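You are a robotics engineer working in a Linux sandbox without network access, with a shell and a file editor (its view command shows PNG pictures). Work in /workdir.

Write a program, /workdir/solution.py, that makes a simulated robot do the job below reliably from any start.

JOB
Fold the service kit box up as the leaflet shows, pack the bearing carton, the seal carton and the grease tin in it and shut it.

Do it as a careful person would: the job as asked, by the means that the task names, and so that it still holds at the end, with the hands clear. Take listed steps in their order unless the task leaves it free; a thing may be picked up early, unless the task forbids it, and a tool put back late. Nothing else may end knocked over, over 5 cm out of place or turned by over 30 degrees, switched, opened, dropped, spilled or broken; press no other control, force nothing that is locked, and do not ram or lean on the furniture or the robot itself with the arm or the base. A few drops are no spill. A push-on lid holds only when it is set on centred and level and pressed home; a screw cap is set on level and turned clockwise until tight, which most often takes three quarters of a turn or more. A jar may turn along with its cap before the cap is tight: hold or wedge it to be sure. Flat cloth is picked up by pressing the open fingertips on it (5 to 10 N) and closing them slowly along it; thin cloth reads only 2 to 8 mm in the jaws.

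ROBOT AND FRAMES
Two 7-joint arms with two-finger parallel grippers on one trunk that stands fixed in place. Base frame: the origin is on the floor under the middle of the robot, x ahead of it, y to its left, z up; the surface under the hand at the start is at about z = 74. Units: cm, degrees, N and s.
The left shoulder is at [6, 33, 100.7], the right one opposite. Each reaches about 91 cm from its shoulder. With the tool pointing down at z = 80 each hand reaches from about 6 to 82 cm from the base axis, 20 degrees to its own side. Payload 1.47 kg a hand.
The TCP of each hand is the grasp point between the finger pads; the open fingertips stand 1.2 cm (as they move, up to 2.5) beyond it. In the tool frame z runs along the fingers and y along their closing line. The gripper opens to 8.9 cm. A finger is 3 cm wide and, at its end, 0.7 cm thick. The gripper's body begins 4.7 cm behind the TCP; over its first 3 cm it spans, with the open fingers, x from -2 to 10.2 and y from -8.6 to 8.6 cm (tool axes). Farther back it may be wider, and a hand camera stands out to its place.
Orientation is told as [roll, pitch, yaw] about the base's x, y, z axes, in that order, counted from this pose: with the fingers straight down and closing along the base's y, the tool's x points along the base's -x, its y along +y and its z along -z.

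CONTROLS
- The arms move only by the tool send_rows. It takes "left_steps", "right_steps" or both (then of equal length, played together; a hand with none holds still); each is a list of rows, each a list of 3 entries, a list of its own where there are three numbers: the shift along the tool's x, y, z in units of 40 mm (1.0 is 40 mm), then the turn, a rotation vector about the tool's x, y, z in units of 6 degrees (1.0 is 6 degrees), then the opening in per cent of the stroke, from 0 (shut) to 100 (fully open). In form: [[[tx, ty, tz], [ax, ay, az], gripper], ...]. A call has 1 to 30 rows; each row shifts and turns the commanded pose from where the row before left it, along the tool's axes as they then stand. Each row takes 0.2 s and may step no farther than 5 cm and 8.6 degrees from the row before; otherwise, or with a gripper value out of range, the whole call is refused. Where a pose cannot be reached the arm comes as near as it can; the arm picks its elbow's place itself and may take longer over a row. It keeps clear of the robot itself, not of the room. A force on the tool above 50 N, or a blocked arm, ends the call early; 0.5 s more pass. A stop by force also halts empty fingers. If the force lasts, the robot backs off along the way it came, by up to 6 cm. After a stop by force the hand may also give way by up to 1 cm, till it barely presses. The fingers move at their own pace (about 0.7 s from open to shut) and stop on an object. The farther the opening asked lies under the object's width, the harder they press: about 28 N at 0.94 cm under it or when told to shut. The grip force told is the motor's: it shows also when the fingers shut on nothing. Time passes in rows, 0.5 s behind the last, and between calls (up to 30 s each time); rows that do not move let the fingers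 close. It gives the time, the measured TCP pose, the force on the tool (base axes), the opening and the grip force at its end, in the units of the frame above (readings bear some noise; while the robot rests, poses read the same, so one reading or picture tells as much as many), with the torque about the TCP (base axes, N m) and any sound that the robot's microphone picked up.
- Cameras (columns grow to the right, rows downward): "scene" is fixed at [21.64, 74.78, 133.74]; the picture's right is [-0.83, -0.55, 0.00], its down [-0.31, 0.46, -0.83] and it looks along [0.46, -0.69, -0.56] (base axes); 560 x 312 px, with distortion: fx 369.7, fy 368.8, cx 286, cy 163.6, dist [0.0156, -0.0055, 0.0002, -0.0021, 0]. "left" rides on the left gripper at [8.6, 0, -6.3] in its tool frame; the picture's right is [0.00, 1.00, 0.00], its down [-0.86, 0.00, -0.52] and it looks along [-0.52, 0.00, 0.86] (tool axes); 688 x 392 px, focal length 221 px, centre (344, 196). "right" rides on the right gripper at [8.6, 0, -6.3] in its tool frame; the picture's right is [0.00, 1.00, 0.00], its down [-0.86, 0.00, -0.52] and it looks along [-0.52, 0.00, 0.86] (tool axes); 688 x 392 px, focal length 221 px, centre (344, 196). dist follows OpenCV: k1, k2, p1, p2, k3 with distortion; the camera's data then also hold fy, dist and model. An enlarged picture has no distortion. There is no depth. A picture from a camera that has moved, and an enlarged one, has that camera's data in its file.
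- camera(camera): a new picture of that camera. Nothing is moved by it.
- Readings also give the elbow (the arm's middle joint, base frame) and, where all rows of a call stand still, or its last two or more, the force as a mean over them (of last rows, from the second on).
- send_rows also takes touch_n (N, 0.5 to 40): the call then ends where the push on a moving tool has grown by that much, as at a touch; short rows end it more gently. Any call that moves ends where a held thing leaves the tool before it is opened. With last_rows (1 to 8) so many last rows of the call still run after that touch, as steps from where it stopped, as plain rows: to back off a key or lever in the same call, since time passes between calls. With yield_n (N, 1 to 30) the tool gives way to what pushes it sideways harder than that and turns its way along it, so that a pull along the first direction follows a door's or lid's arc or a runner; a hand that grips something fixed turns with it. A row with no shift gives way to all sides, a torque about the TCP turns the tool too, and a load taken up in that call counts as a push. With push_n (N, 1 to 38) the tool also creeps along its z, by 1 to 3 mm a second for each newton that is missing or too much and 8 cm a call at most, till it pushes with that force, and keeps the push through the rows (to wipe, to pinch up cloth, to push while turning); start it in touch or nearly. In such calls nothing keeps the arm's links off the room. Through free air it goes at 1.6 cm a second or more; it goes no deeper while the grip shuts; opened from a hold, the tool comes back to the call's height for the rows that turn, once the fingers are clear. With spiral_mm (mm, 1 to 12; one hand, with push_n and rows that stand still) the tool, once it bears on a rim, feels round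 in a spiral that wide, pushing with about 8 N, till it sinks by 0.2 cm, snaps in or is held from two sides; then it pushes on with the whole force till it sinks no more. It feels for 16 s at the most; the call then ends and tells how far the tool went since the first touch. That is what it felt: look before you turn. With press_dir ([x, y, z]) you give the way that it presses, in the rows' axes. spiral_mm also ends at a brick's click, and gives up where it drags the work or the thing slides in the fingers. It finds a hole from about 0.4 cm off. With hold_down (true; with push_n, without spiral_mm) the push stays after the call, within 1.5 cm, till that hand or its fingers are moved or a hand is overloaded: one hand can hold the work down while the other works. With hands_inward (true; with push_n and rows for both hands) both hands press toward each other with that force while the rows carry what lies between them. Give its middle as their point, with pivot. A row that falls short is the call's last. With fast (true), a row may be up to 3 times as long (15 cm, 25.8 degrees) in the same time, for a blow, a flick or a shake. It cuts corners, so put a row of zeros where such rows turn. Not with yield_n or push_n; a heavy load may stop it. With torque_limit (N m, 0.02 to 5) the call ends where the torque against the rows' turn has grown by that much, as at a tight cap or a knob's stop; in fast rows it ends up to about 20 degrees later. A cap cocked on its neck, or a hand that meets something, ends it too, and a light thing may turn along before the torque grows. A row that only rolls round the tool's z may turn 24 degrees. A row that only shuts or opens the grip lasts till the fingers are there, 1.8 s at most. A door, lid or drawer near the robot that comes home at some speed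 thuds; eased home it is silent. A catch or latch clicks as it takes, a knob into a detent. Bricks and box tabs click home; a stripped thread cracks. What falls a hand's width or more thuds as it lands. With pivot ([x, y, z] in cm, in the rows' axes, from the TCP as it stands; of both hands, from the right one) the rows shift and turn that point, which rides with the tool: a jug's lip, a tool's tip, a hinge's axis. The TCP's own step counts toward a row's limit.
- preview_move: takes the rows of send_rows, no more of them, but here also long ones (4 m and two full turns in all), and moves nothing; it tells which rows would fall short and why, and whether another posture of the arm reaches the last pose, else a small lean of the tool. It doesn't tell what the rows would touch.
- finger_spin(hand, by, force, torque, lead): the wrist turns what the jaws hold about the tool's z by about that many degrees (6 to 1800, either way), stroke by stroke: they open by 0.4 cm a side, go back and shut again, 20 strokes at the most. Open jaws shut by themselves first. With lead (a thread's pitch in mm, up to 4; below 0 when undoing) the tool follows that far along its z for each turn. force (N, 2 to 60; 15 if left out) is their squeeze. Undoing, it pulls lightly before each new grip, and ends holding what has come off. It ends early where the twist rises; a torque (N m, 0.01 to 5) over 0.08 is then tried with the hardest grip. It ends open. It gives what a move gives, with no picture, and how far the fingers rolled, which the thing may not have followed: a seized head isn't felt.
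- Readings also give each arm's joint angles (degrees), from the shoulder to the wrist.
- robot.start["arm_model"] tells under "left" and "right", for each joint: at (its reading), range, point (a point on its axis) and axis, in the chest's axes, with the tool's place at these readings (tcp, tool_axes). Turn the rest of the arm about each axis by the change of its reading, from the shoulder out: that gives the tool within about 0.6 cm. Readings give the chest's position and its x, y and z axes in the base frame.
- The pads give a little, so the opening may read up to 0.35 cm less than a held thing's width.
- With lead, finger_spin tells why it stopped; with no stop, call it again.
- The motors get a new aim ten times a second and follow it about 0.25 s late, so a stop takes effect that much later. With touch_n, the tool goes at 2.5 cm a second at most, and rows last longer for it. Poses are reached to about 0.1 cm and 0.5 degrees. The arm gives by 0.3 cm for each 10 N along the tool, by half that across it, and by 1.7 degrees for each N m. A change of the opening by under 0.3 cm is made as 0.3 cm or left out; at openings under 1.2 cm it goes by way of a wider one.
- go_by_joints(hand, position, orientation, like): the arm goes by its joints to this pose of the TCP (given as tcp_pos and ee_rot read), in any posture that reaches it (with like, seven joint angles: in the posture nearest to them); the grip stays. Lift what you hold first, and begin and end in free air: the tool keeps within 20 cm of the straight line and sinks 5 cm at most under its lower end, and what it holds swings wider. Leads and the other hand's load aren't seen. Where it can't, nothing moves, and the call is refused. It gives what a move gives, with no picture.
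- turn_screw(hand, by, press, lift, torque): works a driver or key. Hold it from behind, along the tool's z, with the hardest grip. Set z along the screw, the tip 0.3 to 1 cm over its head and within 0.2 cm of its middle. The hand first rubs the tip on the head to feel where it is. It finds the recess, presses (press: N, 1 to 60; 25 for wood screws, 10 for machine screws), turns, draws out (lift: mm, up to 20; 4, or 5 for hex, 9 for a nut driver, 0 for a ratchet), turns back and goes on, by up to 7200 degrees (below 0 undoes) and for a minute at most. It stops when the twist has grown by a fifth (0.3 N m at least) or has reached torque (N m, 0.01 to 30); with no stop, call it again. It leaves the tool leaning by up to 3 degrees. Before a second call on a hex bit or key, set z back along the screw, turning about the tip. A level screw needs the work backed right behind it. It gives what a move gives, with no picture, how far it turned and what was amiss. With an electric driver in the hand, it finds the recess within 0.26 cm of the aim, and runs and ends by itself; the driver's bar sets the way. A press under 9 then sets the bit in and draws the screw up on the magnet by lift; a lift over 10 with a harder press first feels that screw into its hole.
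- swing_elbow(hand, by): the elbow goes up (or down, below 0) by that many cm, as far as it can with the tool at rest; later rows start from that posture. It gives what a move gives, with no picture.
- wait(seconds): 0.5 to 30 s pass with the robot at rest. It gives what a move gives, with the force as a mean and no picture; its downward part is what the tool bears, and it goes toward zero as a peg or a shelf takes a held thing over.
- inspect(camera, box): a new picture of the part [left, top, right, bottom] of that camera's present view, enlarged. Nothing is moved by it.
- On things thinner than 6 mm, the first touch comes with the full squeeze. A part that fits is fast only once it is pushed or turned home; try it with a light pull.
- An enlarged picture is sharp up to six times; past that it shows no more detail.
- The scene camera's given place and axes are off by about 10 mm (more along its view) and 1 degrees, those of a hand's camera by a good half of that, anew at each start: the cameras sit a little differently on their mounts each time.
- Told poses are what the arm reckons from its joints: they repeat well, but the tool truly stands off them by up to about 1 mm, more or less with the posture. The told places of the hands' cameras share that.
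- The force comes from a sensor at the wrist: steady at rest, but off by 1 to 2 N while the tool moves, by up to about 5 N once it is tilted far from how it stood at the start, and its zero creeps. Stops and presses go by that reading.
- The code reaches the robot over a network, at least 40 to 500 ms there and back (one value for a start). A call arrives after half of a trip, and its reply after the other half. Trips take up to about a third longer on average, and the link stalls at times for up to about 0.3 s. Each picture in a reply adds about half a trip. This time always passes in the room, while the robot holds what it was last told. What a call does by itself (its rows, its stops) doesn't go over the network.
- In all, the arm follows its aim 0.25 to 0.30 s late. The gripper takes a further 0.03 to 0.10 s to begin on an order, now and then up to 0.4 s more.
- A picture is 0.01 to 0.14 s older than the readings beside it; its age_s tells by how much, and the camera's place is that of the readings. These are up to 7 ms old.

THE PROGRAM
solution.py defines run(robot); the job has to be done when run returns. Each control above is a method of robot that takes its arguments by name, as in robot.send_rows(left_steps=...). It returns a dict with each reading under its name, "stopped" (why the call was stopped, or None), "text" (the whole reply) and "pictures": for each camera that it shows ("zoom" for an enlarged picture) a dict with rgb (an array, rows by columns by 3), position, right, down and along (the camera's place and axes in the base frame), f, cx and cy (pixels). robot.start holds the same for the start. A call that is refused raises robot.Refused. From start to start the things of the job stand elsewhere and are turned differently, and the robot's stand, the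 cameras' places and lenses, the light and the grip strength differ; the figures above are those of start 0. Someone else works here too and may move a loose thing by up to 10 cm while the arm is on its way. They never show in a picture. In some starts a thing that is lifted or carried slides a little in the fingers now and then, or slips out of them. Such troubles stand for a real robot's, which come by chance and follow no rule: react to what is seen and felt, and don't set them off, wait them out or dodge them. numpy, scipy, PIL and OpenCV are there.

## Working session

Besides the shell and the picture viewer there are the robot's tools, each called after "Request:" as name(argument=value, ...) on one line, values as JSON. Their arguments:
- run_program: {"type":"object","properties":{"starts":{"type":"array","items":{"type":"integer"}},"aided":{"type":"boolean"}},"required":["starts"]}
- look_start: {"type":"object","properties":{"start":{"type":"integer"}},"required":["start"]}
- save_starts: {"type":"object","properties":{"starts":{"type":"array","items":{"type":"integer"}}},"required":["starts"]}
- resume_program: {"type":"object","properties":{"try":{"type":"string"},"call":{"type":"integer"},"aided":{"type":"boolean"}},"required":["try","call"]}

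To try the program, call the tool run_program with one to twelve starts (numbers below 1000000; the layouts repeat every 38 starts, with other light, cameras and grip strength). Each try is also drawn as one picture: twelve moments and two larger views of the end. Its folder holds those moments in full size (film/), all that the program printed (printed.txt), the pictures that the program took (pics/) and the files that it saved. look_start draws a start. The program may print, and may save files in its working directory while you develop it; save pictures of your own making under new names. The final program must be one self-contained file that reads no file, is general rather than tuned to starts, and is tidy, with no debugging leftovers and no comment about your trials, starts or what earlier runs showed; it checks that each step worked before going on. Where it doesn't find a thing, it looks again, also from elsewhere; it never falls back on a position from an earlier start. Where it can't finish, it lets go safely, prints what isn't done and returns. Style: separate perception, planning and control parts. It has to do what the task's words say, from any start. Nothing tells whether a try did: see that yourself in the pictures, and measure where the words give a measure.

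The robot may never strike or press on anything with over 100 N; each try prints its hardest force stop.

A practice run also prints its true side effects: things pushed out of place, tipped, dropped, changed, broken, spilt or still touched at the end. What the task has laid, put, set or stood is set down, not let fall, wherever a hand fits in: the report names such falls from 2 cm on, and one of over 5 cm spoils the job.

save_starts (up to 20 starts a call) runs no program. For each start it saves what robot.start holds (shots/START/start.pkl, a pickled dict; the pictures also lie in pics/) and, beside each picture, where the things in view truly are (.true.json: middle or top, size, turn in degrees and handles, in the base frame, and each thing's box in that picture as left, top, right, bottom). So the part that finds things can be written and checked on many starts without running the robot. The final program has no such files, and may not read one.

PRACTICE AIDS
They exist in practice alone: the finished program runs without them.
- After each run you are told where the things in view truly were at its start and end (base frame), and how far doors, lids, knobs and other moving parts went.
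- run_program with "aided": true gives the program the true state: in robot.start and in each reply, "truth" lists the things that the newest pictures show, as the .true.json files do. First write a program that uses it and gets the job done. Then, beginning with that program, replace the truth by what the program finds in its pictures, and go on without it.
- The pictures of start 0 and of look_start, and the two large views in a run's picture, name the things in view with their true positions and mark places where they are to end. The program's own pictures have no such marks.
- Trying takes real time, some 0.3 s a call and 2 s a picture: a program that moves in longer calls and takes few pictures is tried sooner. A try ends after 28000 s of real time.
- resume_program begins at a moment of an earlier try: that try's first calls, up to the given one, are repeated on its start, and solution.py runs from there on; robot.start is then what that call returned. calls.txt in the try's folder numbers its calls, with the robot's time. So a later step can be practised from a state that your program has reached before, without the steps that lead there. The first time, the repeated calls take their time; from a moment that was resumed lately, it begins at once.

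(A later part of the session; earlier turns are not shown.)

Request:
run_program(starts=[80,97,99,100,101,102,103,104,105,106,107,108])

```text
start 80: the program ran to its end; ended at 1308 s after 642 calls; force stops 1, the hardest at 50 N; side effects: none; picture: runs/086_start80/film.png
truly, at the start (base frame, cm): service kit box middle [51.9, 21.7, 74.1], turned 178.0 degrees; bearing carton middle [73.1, -5.1, 74.8], turned -107.0 degrees; service kit box inside top [51.9, 21.5, 74.3], turned 178.0 degrees; seal carton middle [71.2, -20.6, 74.8], turned -147.0 degrees; grease tin middle [73.3, 5.9, 74.9], turned -154.0 degrees; service kit box right side middle [40.9, 22.1, 74.1], turned to 0.0 degrees (shut 90.0, open 0.0); service kit box front wall middle [52.3, 31.8, 74.1], turned to -0.0 degrees (shut 90.0, open 0.0); service kit box wall top middle [52.4, 34.0, 74.1], turned to 0.0 degrees (shut 90.0, open 0.0); service kit box back wall middle [51.6, 11.6, 74.1], turned to -0.0 degrees (shut 90.0, open 0.0); service kit box right front ear middle [41.3, 32.3, 74.1], turned to 0.0 degrees (shut 90.0, open 0.0); service kit box left side middle [63.0, 21.3, 74.1], turned to 0.0 degrees (shut 90.0, open 0.0); service kit box inner wall middle [52.4, 36.2, 74.1], turned to 0.0 degrees (shut 90.0, open 0.0); service kit box right back ear middle [40.6, 12.1, 74.1], turned to 0.0 degrees (shut 90.0, open 0.0); service kit box left front ear middle [63.3, 31.5, 74.1], turned to 0.0 degrees (shut 90.0, open 0.0); service kit box left back ear middle [62.6, 11.3, 74.1], turned to 0.0 degrees (shut 90.0, open 0.0); service kit box lid middle [51.3, 2.1, 74.1], turned to 0.0 degrees (shut 90.0, open 0.0)
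truly, at the end (base frame, cm): service kit box inside top [55.5, 6.9, 74.3], turned -175.0 degrees; service kit box wall top middle [54.8, 14.9, 77.9], turned to 92.6 degrees (shut 90.0, open 0.0); service kit box front wall middle [54.8, 15.2, 76.1], turned to 89.2 degrees (shut 90.0, open 0.0); service kit box inner wall middle [54.8, 14.5, 76.1], turned to 86.3 degrees (shut 90.0, open 0.0); service kit box lid middle [55.5, 6.4, 77.6], turned to 94.5 degrees (shut 90.0, open 0.0); service kit box left side middle [64.6, 7.9, 76.1], turned to 89.4 degrees (shut 90.0, open 0.0); service kit box right side middle [46.4, 6.3, 76.1], turned to 89.4 degrees (shut 90.0, open 0.0); service kit box back wall middle [56.2, -1.1, 76.1], turned to 88.0 degrees (shut 90.0, open 0.0); leaflet middle [96.9, 15.3, 87.3], turned -78.0 degrees
truly, parts that move: service kit box right side turns from 90 (shut) to 0 (open) degrees: 0 at the start, 0 to 160.7 on the way, 89.4 at the end; service kit box front wall turns from 90 (shut) to 0 (open) degrees: -0 at the start, -0 to 90.7 on the way, 89.2 at the end; service kit box wall top turns from 90 (shut) to 0 (open) degrees: 0 at the start, 0 to 98.4 on the way, 92.6 at the end; service kit box back wall turns from 90 (shut) to 0 (open) degrees: -0 at the start, -1.7 to 90.7 on the way, 88 at the end; service kit box right front ear turns from 90 (shut) to 0 (open) degrees: 0 at the start, -78.9 to 158.4 on the way, 89.5 at the end; service kit box left side turns from 90 (shut) to 0 (open) degrees: 0 at the start, -0.1 to 161 on the way, 89.4 at the end; service kit box inner wall turns from 90 (shut) to 0 (open) degrees: 0 at the start, -1.2 to 101 on the way, 86.3 at the end; service kit box right back ear turns from 90 (shut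) to 0 (open) degrees: 0 at the start, -78.9 to 156.5 on the way, 89.3 at the end
The box is folded, packed and shut.

start 97: the program ran to its end; ended at 1250 s after 656 calls; force stops 1, the hardest at 50 N; side effects: none; picture: runs/086_start97/film.png
truly, at the start (base frame, cm): service kit box middle [61.0, -4.0, 74.1], turned 21.0 degrees; bearing carton middle [66.8, -28.3, 74.8], turned -10.0 degrees; service kit box inside top [61.0, -3.8, 74.3], turned 21.0 degrees; seal carton middle [48.4, -30.7, 74.8], turned 51.0 degrees; grease tin middle [71.2, 28.2, 74.9], turned -2.0 degrees; service kit box lid flap middle [51.0, 22.9, 74.1], turned to 0.0 degrees (shut 90.0, open 0.0); service kit box lid middle [54.1, 14.4, 74.1], turned to 0.0 degrees (shut 90.0, open 0.0); service kit box left lid wing middle [44.6, 11.1, 74.1], turned to 0.0 degrees (shut 90.0, open 0.0); service kit box right lid wing middle [63.5, 18.2, 74.1], turned to 0.0 degrees (shut 90.0, open 0.0); service kit box back wall middle [57.5, 5.4, 74.1], turned to -0.0 degrees (shut 90.0, open 0.0); service kit box left back ear middle [47.2, 1.5, 74.1], turned to 0.0 degrees (shut 90.0, open 0.0); service kit box right back ear middle [67.9, 9.2, 74.1], turned to 0.0 degrees (shut 90.0, open 0.0); service kit box left front ear middle [54.2, -17.4, 74.1], turned to 0.0 degrees (shut 90.0, open 0.0); service kit box left side middle [50.7, -7.9, 74.1], turned to 0.0 degrees (shut 90.0, open 0.0); service kit box right side middle [71.4, -0.1, 74.1], turned to 0.0 degrees (shut 90.0, open 0.0); service kit box front wall middle [64.6, -13.4, 74.1], turned to -0.0 degrees (shut 90.0, open 0.0)
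truly, at the end (base frame, cm): service kit box inside top [54.5, -5.3, 74.3], turned 1.0 degrees; service kit box wall top middle [54.7, -13.3, 77.9], turned to 93.2 degrees (shut 90.0, open 0.0); service kit box front wall middle [54.7, -13.6, 76.1], turned to 89.2 degrees (shut 90.0, open 0.0); service kit box inner wall middle [54.7, -12.9, 76.1], turned to 85.8 degrees (shut 90.0, open 0.0); service kit box lid middle [54.5, -4.8, 77.6], turned to 94.9 degrees (shut 90.0, open 0.0); service kit box left side middle [45.3, -5.7, 76.1], turned to 89.4 degrees (shut 90.0, open 0.0); service kit box right side middle [63.7, -5.2, 76.1], turned to 89.4 degrees (shut 90.0, open 0.0); service kit box back wall middle [54.3, 2.8, 76.1], turned to 87.6 degrees (shut 90.0, open 0.0)
truly, parts that move: service kit box lid flap turns from 90 (shut) to 0 (open) degrees: 0 at the start, -0.1 to 98.5 on the way, 84.6 at the end; service kit box lid turns from 90 (shut) to 0 (open) degrees: 0 at the start, -1.1 to 94.9 on the way, 94.9 at the end; service kit box left lid wing turns from 90 (shut) to 0 (open) degrees: 0 at the start, -0.1 to 172 on the way, 100.4 at the end; service kit box right lid wing turns from 90 (shut) to 0 (open) degrees: 0 at the start, -0.1 to 172 on the way, 100 at the end; service kit box back wall turns from 90 (shut) to 0 (open) degrees: -0 at the start, -0.9 to 90.7 on the way, 87.6 at the end; service kit box left back ear turns from 90 (shut) to 0 (open) degrees: 0 at the start, -78.9 to 158.7 on the way, 89.3 at the end; service kit box right back ear turns from 90 (shut) to 0 (open) degrees: 0 at the start, -78.9 to 156.4 on the way, 89.3 at the end; service kit box left front ear turns from 90 (shut) to 0 (open) degrees: 0 at the start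, -78.9 to 159 on the way, 89.5 at the end
The box is folded, packed and shut.

start 99: the program ran to its end; ended at 1329 s after 695 calls; force stops 0; side effects: none; picture: runs/086_start99/film.png
truly, at the start (base frame, cm): service kit box middle [43.0, 2.6, 74.1], turned -147.0 degrees; bearing carton middle [55.6, -32.9, 74.8], turned 162.0 degrees; service kit box inside top [43.1, 2.5, 74.3], turned -147.0 degrees; seal carton middle [26.8, -20.6, 74.8], turned 166.0 degrees; grease tin middle [29.3, 28.1, 74.9], turned -6.0 degrees; service kit box lid flap middle [58.8, -21.4, 74.1], turned to 0.0 degrees (shut 90.0, open 0.0); service kit box left front ear middle [46.6, 17.2, 74.1], turned to 0.0 degrees (shut 90.0, open 0.0); service kit box front wall middle [37.5, 11.1, 74.1], turned to -0.0 degrees (shut 90.0, open 0.0); service kit box wall top middle [36.2, 12.9, 74.1], turned to 0.0 degrees (shut 90.0, open 0.0); service kit box left side middle [52.2, 8.7, 74.1], turned to 0.0 degrees (shut 90.0, open 0.0); service kit box inner wall middle [35.0, 14.8, 74.1], turned to 0.0 degrees (shut 90.0, open 0.0); service kit box right lid wing middle [45.4, -19.6, 74.1], turned to 0.0 degrees (shut 90.0, open 0.0); service kit box lid middle [53.8, -13.8, 74.1], turned to 0.0 degrees (shut 90.0, open 0.0); service kit box right front ear middle [28.2, 5.1, 74.1], turned to 0.0 degrees (shut 90.0, open 0.0); service kit box left back ear middle [57.7, 0.3, 74.1], turned to 0.0 degrees (shut 90.0, open 0.0); service kit box back wall middle [48.5, -5.8, 74.1], turned to -0.0 degrees (shut 90.0, open 0.0)
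truly, at the end (base frame, cm): service kit box inside top [42.5, 5.0, 74.3], turned -177.0 degrees; service kit box wall top middle [42.0, 13.0, 77.9], turned to 93.8 degrees (shut 90.0, open 0.0); service kit box front wall middle [42.0, 13.3, 76.1], turned to 89.2 degrees (shut 90.0, open 0.0); service kit box inner wall middle [42.1, 12.6, 76.0], turned to 85.2 degrees (shut 90.0, open 0.0); service kit box lid middle [42.5, 4.4, 77.6], turned to 95.5 degrees (shut 90.0, open 0.0); service kit box left side middle [51.6, 5.6, 76.1], turned to 89.5 degrees (shut 90.0, open 0.0); service kit box right side middle [33.4, 4.6, 76.1], turned to 90.6 degrees (shut 90.0, open 0.0); service kit box back wall middle [43.0, -3.1, 76.1], turned to 86.9 degrees (shut 90.0, open 0.0); leaflet middle [74.5, 2.0, 87.3], turned -81.0 degrees
truly, parts that move: service kit box lid flap turns from 90 (shut) to 0 (open) degrees: 0 at the start, -0.1 to 102.3 on the way, 83.8 at the end; service kit box left front ear turns from 90 (shut) to 0 (open) degrees: 0 at the start, -78.9 to 157.8 on the way, 89.5 at the end; service kit box front wall turns from 90 (shut) to 0 (open) degrees: -0 at the start, -0 to 90.8 on the way, 89.2 at the end; service kit box wall top turns from 90 (shut) to 0 (open) degrees: 0 at the start, 0 to 98.3 on the way, 93.8 at the end; service kit box left side turns from 90 (shut) to 0 (open) degrees: 0 at the start, -0.1 to 160.7 on the way, 89.5 at the end; service kit box inner wall turns from 90 (shut) to 0 (open) degrees: 0 at the start, -1.3 to 100.7 on the way, 85.2 at the end; service kit box right lid wing turns from 90 (shut) to 0 (open) degrees: 0 at the start, 0 to 172 on the way, 100.9 at the end; service kit box lid turns from 90 (shut)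 to 0 (open) degrees: 0 at the start, -1.2 to 95.5 on the way, 95.5 at the end
The box is folded, packed and shut.

start 100: the program ran to its end; ended at 1063 s after 599 calls; force stops 1, the hardest at 50 N; side effects: none; picture: runs/086_start100/film.png
truly, at the start (base frame, cm): service kit box middle [39.8, -5.8, 74.1], turned -7.0 degrees; bearing carton middle [62.2, -32.0, 74.8], turned -97.0 degrees; service kit box inside top [39.8, -5.6, 74.3], turned -7.0 degrees; seal carton middle [45.8, -33.8, 74.8], turned -4.0 degrees; grease tin middle [32.7, 29.0, 74.9], turned 69.0 degrees; leaflet middle [67.7, -0.5, 87.3], turned -100.0 degrees; service kit box right lid wing middle [52.2, 12.8, 74.1], turned to 0.0 degrees (shut 90.0, open 0.0); service kit box right back ear middle [51.9, 2.9, 74.1], turned to 0.0 degrees (shut 90.0, open 0.0); service kit box lid middle [42.1, 13.7, 74.1], turned to 0.0 degrees (shut 90.0, open 0.0); service kit box back wall middle [41.0, 4.2, 74.1], turned to -0.0 degrees (shut 90.0, open 0.0); service kit box lid flap middle [43.2, 22.8, 74.1], turned to 0.0 degrees (shut 90.0, open 0.0); service kit box right side middle [50.8, -7.1, 74.1], turned to 0.0 degrees (shut 90.0, open 0.0); service kit box inner wall middle [38.1, -20.2, 74.1], turned to 0.0 degrees (shut 90.0, open 0.0); service kit box wall top middle [38.3, -18.0, 74.1], turned to 0.0 degrees (shut 90.0, open 0.0); service kit box left lid wing middle [32.1, 15.2, 74.1], turned to 0.0 degrees (shut 90.0, open 0.0); service kit box front wall middle [38.6, -15.8, 74.1], turned to -0.0 degrees (shut 90.0, open 0.0)
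truly, at the end (base frame, cm): service kit box inside top [35.1, -4.9, 74.3], turned 0.0 degrees; service kit box wall top middle [35.1, -12.9, 77.9], turned to 93.3 degrees (shut 90.0, open 0.0); service kit box front wall middle [35.1, -13.3, 76.1], turned to 89.2 degrees (shut 90.0, open 0.0); service kit box inner wall middle [35.1, -12.5, 76.0], turned to 85.6 degrees (shut 90.0, open 0.0); service kit box lid middle [35.1, -4.4, 77.6], turned to 94.5 degrees (shut 90.0, open 0.0); service kit box right side middle [44.3, -5.1, 76.1], turned to 89.4 degrees (shut 90.0, open 0.0); service kit box left side middle [26.0, -5.0, 76.1], turned to 89.4 degrees (shut 90.0, open 0.0); service kit box back wall middle [35.2, 3.2, 76.1], turned to 87.9 degrees (shut 90.0, open 0.0); leaflet middle [67.7, -0.5, 87.3], turned -100.0 degrees
truly, parts that move: service kit box right lid wing turns from 90 (shut) to 0 (open) degrees: 0 at the start, -0.1 to 172 on the way, 100.9 at the end; service kit box right back ear turns from 90 (shut) to 0 (open) degrees: 0 at the start, -78.9 to 156.9 on the way, 89.3 at the end; service kit box lid turns from 90 (shut) to 0 (open) degrees: 0 at the start, -1.1 to 94.5 on the way, 94.5 at the end; service kit box back wall turns from 90 (shut) to 0 (open) degrees: -0 at the start, -1 to 90.7 on the way, 87.9 at the end; service kit box lid flap turns from 90 (shut) to 0 (open) degrees: 0 at the start, -0.1 to 101.4 on the way, 85.1 at the end; service kit box right side turns from 90 (shut) to 0 (open) degrees: 0 at the start, 0 to 161 on the way, 89.4 at the end; service kit box inner wall turns from 90 (shut) to 0 (open) degrees: 0 at the start, -0.4 to 108.5 on the way, 85.6 at the end; service kit box wall top turns from 90 (shut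) to 0 (open) degrees: 0 at the start, 0 to 98.3 on the way, 93.3 at the end
The box is folded, packed and shut.

start 101: the program ran to its end; ended at 1144 s after 602 calls; force stops 0; side effects: none; picture: runs/086_start101/film.png
truly, at the start (base frame, cm): service kit box middle [57.2, -7.7, 74.1], turned -8.0 degrees; bearing carton middle [73.5, -34.7, 74.8], turned 27.0 degrees; service kit box inside top [57.3, -7.5, 74.3], turned -8.0 degrees; seal carton middle [60.3, -34.0, 74.8], turned -132.0 degrees; grease tin middle [61.7, 28.3, 74.9], turned -167.0 degrees; service kit box inner wall middle [55.2, -22.0, 74.1], turned to 0.0 degrees (shut 90.0, open 0.0); service kit box wall top middle [55.5, -19.9, 74.1], turned to 0.0 degrees (shut 90.0, open 0.0); service kit box front wall middle [55.8, -17.7, 74.1], turned to -0.0 degrees (shut 90.0, open 0.0); service kit box left front ear middle [44.9, -16.2, 74.1], turned to 0.0 degrees (shut 90.0, open 0.0); service kit box right front ear middle [66.8, -19.3, 74.1], turned to 0.0 degrees (shut 90.0, open 0.0); service kit box left back ear middle [47.7, 3.7, 74.1], turned to 0.0 degrees (shut 90.0, open 0.0); service kit box left lid wing middle [49.9, 13.4, 74.1], turned to 0.0 degrees (shut 90.0, open 0.0); service kit box left side middle [46.3, -6.2, 74.1], turned to 0.0 degrees (shut 90.0, open 0.0); service kit box back wall middle [58.6, 2.3, 74.1], turned to -0.0 degrees (shut 90.0, open 0.0); service kit box lid middle [59.9, 11.8, 74.1], turned to 0.0 degrees (shut 90.0, open 0.0); service kit box right side middle [68.2, -9.2, 74.1], turned to 0.0 degrees (shut 90.0, open 0.0)
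truly, at the end (base frame, cm): service kit box inside top [55.8, -5.8, 74.3], turned 1.0 degrees; service kit box wall top middle [56.0, -13.9, 77.9], turned to 91.1 degrees (shut 90.0, open 0.0); service kit box front wall middle [56.0, -14.2, 76.1], turned to 89.2 degrees (shut 90.0, open 0.0); service kit box inner wall middle [56.0, -13.5, 76.1], turned to 87.9 degrees (shut 90.0, open 0.0); service kit box lid middle [55.8, -5.5, 77.6], turned to 93.0 degrees (shut 90.0, open 0.0); service kit box left lid wing middle [47.4, -5.9, 76.2], turned to 100.6 degrees (shut 90.0, open 0.0); service kit box left side middle [46.6, -6.2, 76.1], turned to 89.2 degrees (shut 90.0, open 0.0); service kit box right side middle [65.0, -5.8, 76.1], turned to 89.2 degrees (shut 90.0, open 0.0); service kit box back wall middle [55.6, 2.2, 76.1], turned to 89.5 degrees (shut 90.0, open 0.0); leaflet middle [86.0, 12.0, 87.3], turned -86.0 degrees
truly, parts that move: service kit box inner wall turns from 90 (shut) to 0 (open) degrees: 0 at the start, -0.3 to 108.6 on the way, 87.9 at the end; service kit box wall top turns from 90 (shut) to 0 (open) degrees: 0 at the start, 0 to 98.4 on the way, 91.1 at the end; service kit box front wall turns from 90 (shut) to 0 (open) degrees: -0 at the start, -0 to 90.7 on the way, 89.2 at the end; service kit box left front ear turns from 90 (shut) to 0 (open) degrees: 0 at the start, -78.9 to 157.7 on the way, 89.5 at the end; service kit box right front ear turns from 90 (shut) to 0 (open) degrees: 0 at the start, -78.9 to 159 on the way, 89.5 at the end; service kit box left back ear turns from 90 (shut) to 0 (open) degrees: 0 at the start, -78.9 to 157.4 on the way, 89.4 at the end; service kit box left lid wing turns from 90 (shut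) to 0 (open) degrees: 0 at the start, -0.1 to 172 on the way, 100.6 at the end; service kit box left side turns from 90 (shut) to 0 (open) degrees: 0 at the start, -0.1 to 160.6 on the way, 89.2 at the end
The box is folded, packed and shut.

start 102: the program ran to its end; ended at 1292 s after 676 calls; force stops 1, the hardest at 50 N; side effects: none; picture: runs/086_start102/film.png
truly, at the start (base frame, cm): service kit box middle [45.7, -14.3, 74.1], turned 24.0 degrees; bearing carton middle [67.5, -28.7, 74.8], turned -10.0 degrees; service kit box inside top [45.6, -14.1, 74.3], turned 24.0 degrees; seal carton middle [43.3, -44.4, 74.8], turned 75.0 degrees; grease tin middle [65.1, -10.9, 74.9], turned -49.0 degrees; service kit box lid middle [37.9, 3.7, 74.1], turned to -0.0 degrees (shut 90.0, open 0.0); service kit box right lid wing middle [47.0, 8.0, 74.1], turned to 0.0 degrees (shut 90.0, open 0.0); service kit box lid flap middle [34.2, 12.0, 74.1], turned to 0.0 degrees (shut 90.0, open 0.0); service kit box back wall middle [41.7, -5.1, 74.1], turned to -0.0 degrees (shut 90.0, open 0.0); service kit box left lid wing middle [28.5, -0.1, 74.1], turned to 0.0 degrees (shut 90.0, open 0.0); service kit box right back ear middle [51.8, -0.7, 74.1], turned to 0.0 degrees (shut 90.0, open 0.0); service kit box left back ear middle [31.6, -9.5, 74.1], turned to 0.0 degrees (shut 90.0, open 0.0); service kit box right side middle [55.9, -9.9, 74.1], turned to 0.0 degrees (shut 90.0, open 0.0); service kit box left front ear middle [39.7, -28.0, 74.1], turned to 0.0 degrees (shut 90.0, open 0.0); service kit box left side middle [35.6, -18.7, 74.1], turned to 0.0 degrees (shut 90.0, open 0.0); service kit box inner wall middle [51.5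, -27.6, 74.1], turned to 0.0 degrees (shut 90.0, open 0.0)
truly, at the end (base frame, cm): service kit box inside top [52.1, -5.0, 74.3], turned 1.0 degrees; service kit box wall top middle [52.2, -13.1, 77.9], turned to 91.8 degrees (shut 90.0, open 0.0); service kit box front wall middle [52.2, -13.4, 76.1], turned to 89.2 degrees (shut 90.0, open 0.0); service kit box inner wall middle [52.2, -12.7, 76.1], turned to 87.2 degrees (shut 90.0, open 0.0); service kit box lid flap middle [52.2, -12.3, 75.8], turned to 87.2 degrees (shut 90.0, open 0.0); service kit box lid middle [52.1, -4.7, 77.6], turned to 92.9 degrees (shut 90.0, open 0.0); service kit box left lid wing middle [43.7, -5.0, 76.2], turned to 101.1 degrees (shut 90.0, open 0.0); service kit box left side middle [42.9, -5.3, 76.1], turned to 89.2 degrees (shut 90.0, open 0.0); service kit box right side middle [61.3, -5.1, 76.1], turned to 89.2 degrees (shut 90.0, open 0.0); service kit box back wall middle [52.0, 3.0, 76.1], turned to 89.6 degrees (shut 90.0, open 0.0); leaflet middle [81.4, 1.2, 87.3], turned -90.0 degrees
truly, parts that move: service kit box lid turns from 90 (shut) to 0 (open) degrees: -0 at the start, -1.1 to 92.9 on the way, 92.9 at the end; service kit box right lid wing turns from 90 (shut) to 0 (open) degrees: 0 at the start, -0.1 to 172 on the way, 100.2 at the end; service kit box lid flap turns from 90 (shut) to 0 (open) degrees: 0 at the start, -0.1 to 101 on the way, 87.2 at the end; service kit box back wall turns from 90 (shut) to 0 (open) degrees: -0 at the start, -1 to 90.7 on the way, 89.6 at the end; service kit box left lid wing turns from 90 (shut) to 0 (open) degrees: 0 at the start, -0.1 to 172 on the way, 101.1 at the end; service kit box right back ear turns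 from 90 (shut) to 0 (open) degrees: 0 at the start, -78.9 to 157.5 on the way, 89.5 at the end; service kit box left back ear turns from 90 (shut) to 0 (open) degrees: 0 at the start, -78.9 to 156.2 on the way, 89.5 at the end; service kit box right side turns from 90 (shut) to 0 (open) degrees: 0 at the start, 0 to 161 on the way, 89.2 at the end
The box is folded, packed and shut.

start 103: the program ran to its end; ended at 1222 s after 675 calls; force stops 2, the hardest at 50 N; side effects: none; picture: runs/086_start103/film.png
truly, at the start (base frame, cm): service kit box middle [43.4, -8.2, 74.1], turned -8.0 degrees; bearing carton middle [65.7, -27.3, 74.8], turned -150.0 degrees; service kit box inside top [43.4, -8.0, 74.3], turned -8.0 degrees; seal carton middle [44.9, -35.2, 74.8], turned 96.0 degrees; grease tin middle [63.5, 18.6, 74.9], turned 60.0 degrees; service kit box left lid wing middle [36.2, 12.9, 74.1], turned to 0.0 degrees (shut 90.0, open 0.0); service kit box left back ear middle [33.9, 3.3, 74.1], turned to 0.0 degrees (shut 90.0, open 0.0); service kit box inner wall middle [41.3, -22.6, 74.1], turned to 0.0 degrees (shut 90.0, open 0.0); service kit box lid middle [46.2, 11.2, 74.1], turned to 0.0 degrees (shut 90.0, open 0.0); service kit box back wall middle [44.8, 1.8, 74.1], turned to -0.0 degrees (shut 90.0, open 0.0); service kit box wall top middle [41.6, -20.4, 74.1], turned to 0.0 degrees (shut 90.0, open 0.0); service kit box front wall middle [41.9, -18.2, 74.1], turned to -0.0 degrees (shut 90.0, open 0.0); service kit box left front ear middle [31.0, -16.7, 74.1], turned to 0.0 degrees (shut 90.0, open 0.0); service kit box lid flap middle [47.5, 20.2, 74.1], turned to 0.0 degrees (shut 90.0, open 0.0);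 service kit box left side middle [32.4, -6.6, 74.1], turned to 0.0 degrees (shut 90.0, open 0.0); service kit box right front ear middle [52.8, -19.8, 74.1], turned to 0.0 degrees (shut 90.0, open 0.0)
truly, at the end (base frame, cm): service kit box inside top [49.0, -5.2, 74.3], turned -1.0 degrees; service kit box wall top middle [48.9, -13.2, 77.9], turned to 91.5 degrees (shut 90.0, open 0.0); service kit box front wall middle [48.9, -13.5, 76.1], turned to 89.2 degrees (shut 90.0, open 0.0); service kit box inner wall middle [48.9, -12.8, 76.1], turned to 87.4 degrees (shut 90.0, open 0.0); service kit box lid middle [49.0, -4.7, 77.6], turned to 93.6 degrees (shut 90.0, open 0.0); service kit box left side middle [39.8, -5.2, 76.1], turned to 89.3 degrees (shut 90.0, open 0.0); service kit box right side middle [58.2, -5.4, 76.1], turned to 89.3 degrees (shut 90.0, open 0.0); service kit box back wall middle [49.1, 2.9, 76.1], turned to 88.8 degrees (shut 90.0, open 0.0); leaflet middle [83.7, 5.6, 87.3], turned -75.0 degrees
truly, parts that move: service kit box left lid wing turns from 90 (shut) to 0 (open) degrees: 0 at the start, 0 to 172 on the way, 100.6 at the end; service kit box left back ear turns from 90 (shut) to 0 (open) degrees: 0 at the start, -78.8 to 158 on the way, 89.4 at the end; service kit box inner wall turns from 90 (shut) to 0 (open) degrees: 0 at the start, 0 to 108.6 on the way, 87.4 at the end; service kit box lid turns from 90 (shut) to 0 (open) degrees: 0 at the start, -1 to 93.6 on the way, 93.6 at the end; service kit box back wall turns from 90 (shut) to 0 (open) degrees: -0 at the start, -1 to 90.7 on the way, 88.8 at the end; service kit box wall top turns from 90 (shut) to 0 (open) degrees: 0 at the start, 0 to 98.1 on the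 way, 91.5 at the end; service kit box front wall turns from 90 (shut) to 0 (open) degrees: -0 at the start, -0 to 90.8 on the way, 89.2 at the end; service kit box left front ear turns from 90 (shut) to 0 (open) degrees: 0 at the start, -78.8 to 158.3 on the way, 89.5 at the end
The box is folded, packed and shut.

start 104: the program ran to its end; ended at 1171 s after 663 calls; force stops 0; side effects: none; picture: runs/086_start104/film.png
truly, at the start (base frame, cm): service kit box middle [55.7, -6.6, 74.1], turned 146.0 degrees; bearing carton middle [66.7, -44.1, 74.8], turned -50.0 degrees; service kit box inside top [55.6, -6.7, 74.3], turned 146.0 degrees; seal carton middle [55.1, -39.1, 74.8], turned 141.0 degrees; grease tin middle [62.3, 27.1, 74.9], turned -174.0 degrees; service kit box lid flap middle [39.4, -30.3, 74.1], turned to 0.0 degrees (shut 90.0, open 0.0); service kit box lid middle [44.6, -22.8, 74.1], turned to -0.0 degrees (shut 90.0, open 0.0); service kit box left lid wing middle [52.8, -28.7, 74.1], turned to 0.0 degrees (shut 90.0, open 0.0); service kit box right front ear middle [52.3, 8.0, 74.1], turned to 0.0 degrees (shut 90.0, open 0.0); service kit box right side middle [46.6, -0.3, 74.1], turned to 0.0 degrees (shut 90.0, open 0.0); service kit box right lid wing middle [36.1, -17.2, 74.1], turned to 0.0 degrees (shut 90.0, open 0.0); service kit box front wall middle [61.4, 1.7, 74.1], turned to -0.0 degrees (shut 90.0, open 0.0); service kit box wall top middle [62.7, 3.6, 74.1], turned to -0.0 degrees (shut 90.0, open 0.0); service kit box back wall middle [50.0, -14.9, 74.1], turned to -0.0 degrees (shut 90.0, open 0.0); service kit box inner wall middle [63.9, 5.4, 74.1], turned to 0.0 degrees (shut 90.0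, open 0.0); service kit box left back ear middle [59.1, -21.1, 74.1], turned to 0.0 degrees (shut 90.0, open 0.0)
truly, at the end (base frame, cm): service kit box inside top [56.2, 5.0, 74.3], turned 179.0 degrees; service kit box wall top middle [56.3, 13.0, 77.9], turned to 91.8 degrees (shut 90.0, open 0.0); service kit box front wall middle [56.3, 13.4, 76.1], turned to 89.2 degrees (shut 90.0, open 0.0); service kit box inner wall middle [56.3, 12.6, 76.1], turned to 87.1 degrees (shut 90.0, open 0.0); service kit box lid middle [56.2, 4.6, 77.6], turned to 94.0 degrees (shut 90.0, open 0.0); service kit box right side middle [47.0, 5.4, 76.1], turned to 89.5 degrees (shut 90.0, open 0.0); service kit box left side middle [65.3, 5.0, 76.1], turned to 89.3 degrees (shut 90.0, open 0.0); service kit box back wall middle [56.0, -3.0, 76.1], turned to 88.5 degrees (shut 90.0, open 0.0)
truly, parts that move: service kit box lid flap turns from 90 (shut) to 0 (open) degrees: 0 at the start, -0.1 to 98.6 on the way, 85.7 at the end; service kit box lid turns from 90 (shut) to 0 (open) degrees: -0 at the start, -1.1 to 94 on the way, 94 at the end; service kit box left lid wing turns from 90 (shut) to 0 (open) degrees: 0 at the start, -0.1 to 172 on the way, 101 at the end; service kit box right front ear turns from 90 (shut) to 0 (open) degrees: 0 at the start, -78.9 to 159.2 on the way, 89.5 at the end; service kit box right side turns from 90 (shut) to 0 (open) degrees: 0 at the start, 0 to 160.8 on the way, 89.5 at the end; service kit box right lid wing turns from 90 (shut) to 0 (open) degrees: 0 at the start, 0 to 172 on the way, 100.2 at the end; service kit box front wall turns from 90 (shut) to 0 (open) degrees: -0 at the start, -0 to 90.7 on the way, 89.2 at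 the end; service kit box wall top turns from 90 (shut) to 0 (open) degrees: -0 at the start, -0 to 98.4 on the way, 91.8 at the end
The box is folded, packed and shut.

start 105: the program ran to its end; ended at 1178 s after 611 calls; force stops 0; side effects: none; picture: runs/086_start105/film.png
truly, at the start (base frame, cm): service kit box middle [43.9, 2.3, 74.1], turned -12.0 degrees; bearing carton middle [56.3, -27.4, 74.8], turned -155.0 degrees; service kit box inside top [43.9, 2.5, 74.3], turned -12.0 degrees; seal carton middle [38.5, -36.5, 74.8], turned -143.0 degrees; grease tin middle [47.3, 39.6, 74.9], turned 37.0 degrees; service kit box back wall middle [46.0, 12.2, 74.1], turned to -0.0 degrees (shut 90.0, open 0.0); service kit box lid middle [48.1, 21.5, 74.1], turned to 0.0 degrees (shut 90.0, open 0.0); service kit box left back ear middle [35.3, 14.5, 74.1], turned to 0.0 degrees (shut 90.0, open 0.0); service kit box left lid wing middle [38.3, 23.9, 74.1], turned to 0.0 degrees (shut 90.0, open 0.0); service kit box right back ear middle [56.8, 9.7, 74.1], turned to 0.0 degrees (shut 90.0, open 0.0); service kit box left side middle [33.1, 4.7, 74.1], turned to 0.0 degrees (shut 90.0, open 0.0); service kit box right lid wing middle [58.0, 19.6, 74.1], turned to 0.0 degrees (shut 90.0, open 0.0); service kit box lid flap middle [50.0, 30.4, 74.1], turned to 0.0 degrees (shut 90.0, open 0.0); service kit box right side middle [54.7, 0.0, 74.1], turned to 0.0 degrees (shut 90.0, open 0.0); service kit box front wall middle [41.7, -7.5, 74.1], turned to -0.0 degrees (shut 90.0, open 0.0); leaflet middle [73.7, 9.3, 87.3], turned -78.0 degrees
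truly, at the end (base frame, cm): service kit box inside top [42.4, -4.8, 74.3], turned -1.0 degrees; service kit box wall top middle [42.2, -12.9, 77.9], turned to 93.7 degrees (shut 90.0, open 0.0); service kit box front wall middle [42.2, -13.2, 76.1], turned to 89.2 degrees (shut 90.0, open 0.0); service kit box inner wall middle [42.2, -12.5, 76.0], turned to 85.2 degrees (shut 90.0, open 0.0); service kit box lid middle [42.4, -4.3, 77.6], turned to 95.5 degrees (shut 90.0, open 0.0); service kit box right side middle [51.5, -5.2, 76.1], turned to 90.0 degrees (shut 90.0, open 0.0); service kit box left side middle [33.2, -4.8, 76.1], turned to 89.5 degrees (shut 90.0, open 0.0); service kit box left lid wing middle [34.0, -4.3, 76.2], turned to 101.2 degrees (shut 90.0, open 0.0); service kit box back wall middle [42.6, 3.2, 76.1], turned to 86.9 degrees (shut 90.0, open 0.0); leaflet middle [73.7, 9.3, 87.3], turned -78.0 degrees
truly, parts that move: service kit box back wall turns from 90 (shut) to 0 (open) degrees: -0 at the start, -1.9 to 90.7 on the way, 86.9 at the end; service kit box lid turns from 90 (shut) to 0 (open) degrees: 0 at the start, -1 to 95.5 on the way, 95.5 at the end; service kit box left back ear turns from 90 (shut) to 0 (open) degrees: 0 at the start, -78.8 to 156.1 on the way, 89.2 at the end; service kit box left lid wing turns from 90 (shut) to 0 (open) degrees: 0 at the start, 0 to 172 on the way, 101.2 at the end; service kit box right back ear turns from 90 (shut) to 0 (open) degrees: 0 at the start, -78.9 to 158.4 on the way, 89.3 at the end; service kit box left side turns from 90 (shut) to 0 (open) degrees: 0 at the start, 0 to 160.5 on the way, 89.5 at the end; service kit box right lid wing turns from 90 (shut) to 0 (open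) degrees: 0 at the start, -0.1 to 172 on the way, 101.1 at the end; service kit box lid flap turns from 90 (shut) to 0 (open) degrees: 0 at the start, -0.1 to 101.3 on the way, 83.8 at the end
The box is folded, packed and shut.

start 106: the program ran to its end; ended at 1136 s after 595 calls; force stops 0; side effects: none; picture: runs/086_start106/film.png
truly, at the start (base frame, cm): service kit box middle [56.9, -7.7, 74.1], turned -159.0 degrees; bearing carton middle [72.9, -44.1, 74.8], turned 67.0 degrees; service kit box inside top [56.9, -7.8, 74.3], turned -159.0 degrees; seal carton middle [60.6, -49.1, 74.8], turned -49.0 degrees; grease tin middle [77.9, 17.5, 74.9], turned 57.0 degrees; service kit box right lid wing middle [54.4, -29.8, 74.1], turned to 0.0 degrees (shut 90.0, open 0.0); service kit box right back ear middle [50.0, -20.9, 74.1], turned to 0.0 degrees (shut 90.0, open 0.0); service kit box right front ear middle [43.0, -2.0, 74.1], turned to 0.0 degrees (shut 90.0, open 0.0); service kit box right side middle [46.5, -11.5, 74.1], turned to 0.0 degrees (shut 90.0, open 0.0); service kit box lid middle [63.7, -26.0, 74.1], turned to 0.0 degrees (shut 90.0, open 0.0); service kit box inner wall middle [51.8, 5.9, 74.1], turned to 0.0 degrees (shut 90.0, open 0.0); service kit box wall top middle [52.5, 3.9, 74.1], turned to 0.0 degrees (shut 90.0, open 0.0); service kit box front wall middle [53.3, 1.8, 74.1], turned to -0.0 degrees (shut 90.0, open 0.0); service kit box back wall middle [60.4, -17.1, 74.1], turned to -0.0 degrees (shut 90.0, open 0.0); service kit box lid flap middle [66.9, -34.6, 74.1], turned to 0.0 degrees (shut 90.0, open 0.0); service kit box left front ear middle [63.6, 5.7, 74.1], turned to 0.0 degrees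 (shut 90.0, open 0.0)
truly, at the end (base frame, cm): service kit box inside top [56.0, 4.2, 74.3], turned -176.0 degrees; service kit box wall top middle [55.5, 12.2, 78.0], turned to 90.6 degrees (shut 90.0, open 0.0); service kit box front wall middle [55.5, 12.6, 76.1], turned to 89.2 degrees (shut 90.0, open 0.0); service kit box inner wall middle [55.5, 11.9, 76.1], turned to 88.3 degrees (shut 90.0, open 0.0); service kit box lid middle [56.1, 3.8, 77.6], turned to 94.6 degrees (shut 90.0, open 0.0); service kit box left side middle [65.2, 5.0, 76.1], turned to 89.3 degrees (shut 90.0, open 0.0); service kit box right side middle [46.9, 3.8, 76.1], turned to 89.7 degrees (shut 90.0, open 0.0); service kit box back wall middle [56.6, -3.8, 76.1], turned to 87.8 degrees (shut 90.0, open 0.0); leaflet middle [89.3, -9.4, 87.3], turned -83.0 degrees
truly, parts that move: service kit box right lid wing turns from 90 (shut) to 0 (open) degrees: 0 at the start, -0.1 to 172 on the way, 101.4 at the end; service kit box right back ear turns from 90 (shut) to 0 (open) degrees: 0 at the start, -78.9 to 156.5 on the way, 89.4 at the end; service kit box right front ear turns from 90 (shut) to 0 (open) degrees: 0 at the start, -78.9 to 157.8 on the way, 89.5 at the end; service kit box right side turns from 90 (shut) to 0 (open) degrees: 0 at the start, 0 to 160.8 on the way, 89.7 at the end; service kit box lid turns from 90 (shut) to 0 (open) degrees: 0 at the start, -1.1 to 94.6 on the way, 94.6 at the end; service kit box inner wall turns from 90 (shut) to 0 (open) degrees: 0 at the start, 0 to 108.8 on the way, 88.3 at the end; service kit box wall top turns from 90 (shut) to 0 (open) degrees: 0 at the start, 0 to 98.3 on the way, 90.6 at the end; service kit box front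 wall turns from 90 (shut) to 0 (open) degrees: -0 at the start, -0 to 90.7 on the way, 89.2 at the end
The box is folded, packed and shut.

start 107: the program ran to its end; ended at 1149 s after 636 calls; force stops 1, the hardest at 50 N; side effects: none; picture: runs/086_start107/film.png
truly, at the start (base frame, cm): service kit box middle [53.5, -0.6, 74.1], turned 23.0 degrees; bearing carton middle [50.7, -29.6, 74.8], turned 51.0 degrees; service kit box inside top [53.4, -0.4, 74.3], turned 23.0 degrees; seal carton middle [63.8, -23.7, 74.8], turned -129.0 degrees; grease tin middle [46.4, 35.7, 74.9], turned 31.0 degrees; service kit box inner wall middle [59.0, -14.0, 74.1], turned to 0.0 degrees (shut 90.0, open 0.0); service kit box left front ear middle [47.2, -14.2, 74.1], turned to 0.0 degrees (shut 90.0, open 0.0); service kit box wall top middle [58.2, -11.9, 74.1], turned to 0.0 degrees (shut 90.0, open 0.0); service kit box lid middle [46.0, 17.6, 74.1], turned to 0.0 degrees (shut 90.0, open 0.0); service kit box front wall middle [57.3, -9.9, 74.1], turned to -0.0 degrees (shut 90.0, open 0.0); service kit box left lid wing middle [36.5, 14.0, 74.1], turned to 0.0 degrees (shut 90.0, open 0.0); service kit box back wall middle [49.6, 8.8, 74.1], turned to -0.0 degrees (shut 90.0, open 0.0); service kit box lid flap middle [42.5, 26.0, 74.1], turned to 0.0 degrees (shut 90.0, open 0.0); service kit box left back ear middle [39.5, 4.5, 74.1], turned to 0.0 degrees (shut 90.0, open 0.0); service kit box right lid wing middle [55.2, 21.7, 74.1], turned to 0.0 degrees (shut 90.0, open 0.0); service kit box right back ear middle [59.9, 12.9, 74.1], turned to 0.0 degrees (shut 90.0, open 0.0)
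truly, at the end (base frame, cm): service kit box inside top [50.8, -4.8, 74.3], turned 2.0 degrees; service kit box wall top middle [51.1, -12.8, 77.9], turned to 92.8 degrees (shut 90.0, open 0.0); service kit box front wall middle [51.1, -13.1, 76.1], turned to 89.2 degrees (shut 90.0, open 0.0); service kit box inner wall middle [51.1, -12.4, 76.1], turned to 86.1 degrees (shut 90.0, open 0.0); service kit box lid middle [50.8, -4.3, 77.6], turned to 95.2 degrees (shut 90.0, open 0.0); service kit box left side middle [41.7, -5.2, 76.1], turned to 89.5 degrees (shut 90.0, open 0.0); service kit box left lid wing middle [42.4, -4.7, 76.2], turned to 100.8 degrees (shut 90.0, open 0.0); service kit box right side middle [60.0, -4.6, 76.1], turned to 89.5 degrees (shut 90.0, open 0.0); service kit box back wall middle [50.5, 3.3, 76.1], turned to 87.3 degrees (shut 90.0, open 0.0); leaflet middle [82.6, 2.6, 87.3], turned -82.0 degrees
truly, parts that move: service kit box inner wall turns from 90 (shut) to 0 (open) degrees: 0 at the start, -1.3 to 109.2 on the way, 86.1 at the end; service kit box left front ear turns from 90 (shut) to 0 (open) degrees: 0 at the start, -78.9 to 159 on the way, 89.5 at the end; service kit box wall top turns from 90 (shut) to 0 (open) degrees: 0 at the start, 0 to 98.3 on the way, 92.8 at the end; service kit box lid turns from 90 (shut) to 0 (open) degrees: 0 at the start, -1.1 to 95.2 on the way, 95.2 at the end; service kit box front wall turns from 90 (shut) to 0 (open) degrees: -0 at the start, -0 to 90.7 on the way, 89.2 at the end; service kit box left lid wing turns from 90 (shut) to 0 (open) degrees: 0 at the start, 0 to 172 on the way, 100.8 at the end; service kit box back wall turns from 90 (shut) to 0 (open) degrees: -0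 at the start, -1 to 90.7 on the way, 87.3 at the end; service kit box lid flap turns from 90 (shut) to 0 (open) degrees: 0 at the start, -0.1 to 100.3 on the way, 84.2 at the end
The box is folded, packed and shut.

start 108: the program ran to its end; ended at 1121 s after 635 calls; force stops 0; side effects: none; picture: runs/086_start108/film.png
truly, at the start (base frame, cm): service kit box middle [55.3, -0.6, 74.1], turned 25.0 degrees; bearing carton middle [70.5, -36.1, 74.8], turned 99.0 degrees; service kit box inside top [55.3, -0.5, 74.3], turned 25.0 degrees; seal carton middle [60.8, -27.7, 74.8], turned 54.0 degrees; grease tin middle [52.5, 41.7, 74.9], turned -91.0 degrees; service kit box lid middle [47.1, 17.2, 74.1], turned to 0.0 degrees (shut 90.0, open 0.0); service kit box back wall middle [51.1, 8.5, 74.1], turned to -0.0 degrees (shut 90.0, open 0.0); service kit box left lid wing middle [37.8, 13.2, 74.1], turned to 0.0 degrees (shut 90.0, open 0.0); service kit box left back ear middle [41.1, 3.8, 74.1], turned to 0.0 degrees (shut 90.0, open 0.0); service kit box lid flap middle [43.3, 25.4, 74.1], turned to 0.0 degrees (shut 90.0, open 0.0); service kit box left front ear middle [49.6, -14.5, 74.1], turned to 0.0 degrees (shut 90.0, open 0.0); service kit box right lid wing middle [56.2, 21.7, 74.1], turned to 0.0 degrees (shut 90.0, open 0.0); service kit box right back ear middle [61.1, 13.1, 74.1], turned to 0.0 degrees (shut 90.0, open 0.0); service kit box left side middle [45.3, -5.3, 74.1], turned to 0.0 degrees (shut 90.0, open 0.0); service kit box right side middle [65.4, 4.0, 74.1], turned to 0.0 degrees (shut 90.0, open 0.0); service kit box wall top middle [60.5, -11.8, 74.1], turned to 0.0 degrees (shut 90.0, open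 0.0)
truly, at the end (base frame, cm): service kit box inside top [51.5, -5.2, 74.3], turned 4.0 degrees; service kit box wall top middle [52.1, -13.2, 77.9], turned to 93.8 degrees (shut 90.0, open 0.0); service kit box front wall middle [52.2, -13.6, 76.1], turned to 89.2 degrees (shut 90.0, open 0.0); service kit box inner wall middle [52.1, -12.9, 76.0], turned to 85.1 degrees (shut 90.0, open 0.0); service kit box lid middle [51.5, -4.7, 77.6], turned to 95.5 degrees (shut 90.0, open 0.0); service kit box left side middle [42.4, -6.1, 76.1], turned to 89.7 degrees (shut 90.0, open 0.0); service kit box left lid wing middle [43.1, -5.5, 76.2], turned to 100.0 degrees (shut 90.0, open 0.0); service kit box right side middle [60.7, -4.7, 76.1], turned to 89.6 degrees (shut 90.0, open 0.0); service kit box back wall middle [51.0, 2.8, 76.1], turned to 86.9 degrees (shut 90.0, open 0.0); leaflet middle [84.7, 10.6, 87.3], turned -75.0 degrees
truly, parts that move: service kit box lid turns from 90 (shut) to 0 (open) degrees: 0 at the start, -1 to 95.5 on the way, 95.5 at the end; service kit box back wall turns from 90 (shut) to 0 (open) degrees: -0 at the start, -1.9 to 90.7 on the way, 86.9 at the end; service kit box left lid wing turns from 90 (shut) to 0 (open) degrees: 0 at the start, 0 to 172 on the way, 100 at the end; service kit box left back ear turns from 90 (shut) to 0 (open) degrees: 0 at the start, -78.9 to 156.6 on the way, 89.2 at the end; service kit box lid flap turns from 90 (shut) to 0 (open) degrees: 0 at the start, -0.1 to 101.5 on the way, 83.8 at the end; service kit box left front ear turns from 90 (shut) to 0 (open) degrees: 0 at the start, -78.9 to 157.6 on the way, 89.5 at the end; service kit box right lid wing turns from 90 (shut) to 0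 (open) degrees: 0 at the start, -0.1 to 172 on the way, 99.4 at the end; service kit box right back ear turns from 90 (shut) to 0 (open) degrees: 0 at the start, -78.9 to 157.8 on the way, 89.2 at the end
The box is folded, packed and shut.
```

```bash
cd /workdir && ls runs/086_start80 && head -5 runs/086_start80/calls.txt | cut -c1-300 && for d in runs/086_start*; do echo "== $d"; grep -n -i "force" $d/calls.txt | grep -i -v "touch" | cut -c1-260 | head -5; done
```

```text
calls.txt
film
film.png
pics
printed.txt
solution.py
1 4.6 s go_by_joints
2 9.1 s go_by_joints
3 9.4 s camera
4 9.8 s camera
5 12.8 s go_by_joints
== runs/086_start100
== runs/086_start101
== runs/086_start102
== runs/086_start103
== runs/086_start104
== runs/086_start105
== runs/086_start106
== runs/086_start107
== runs/086_start108
== runs/086_start80
== runs/086_start97
== runs/086_start99
```

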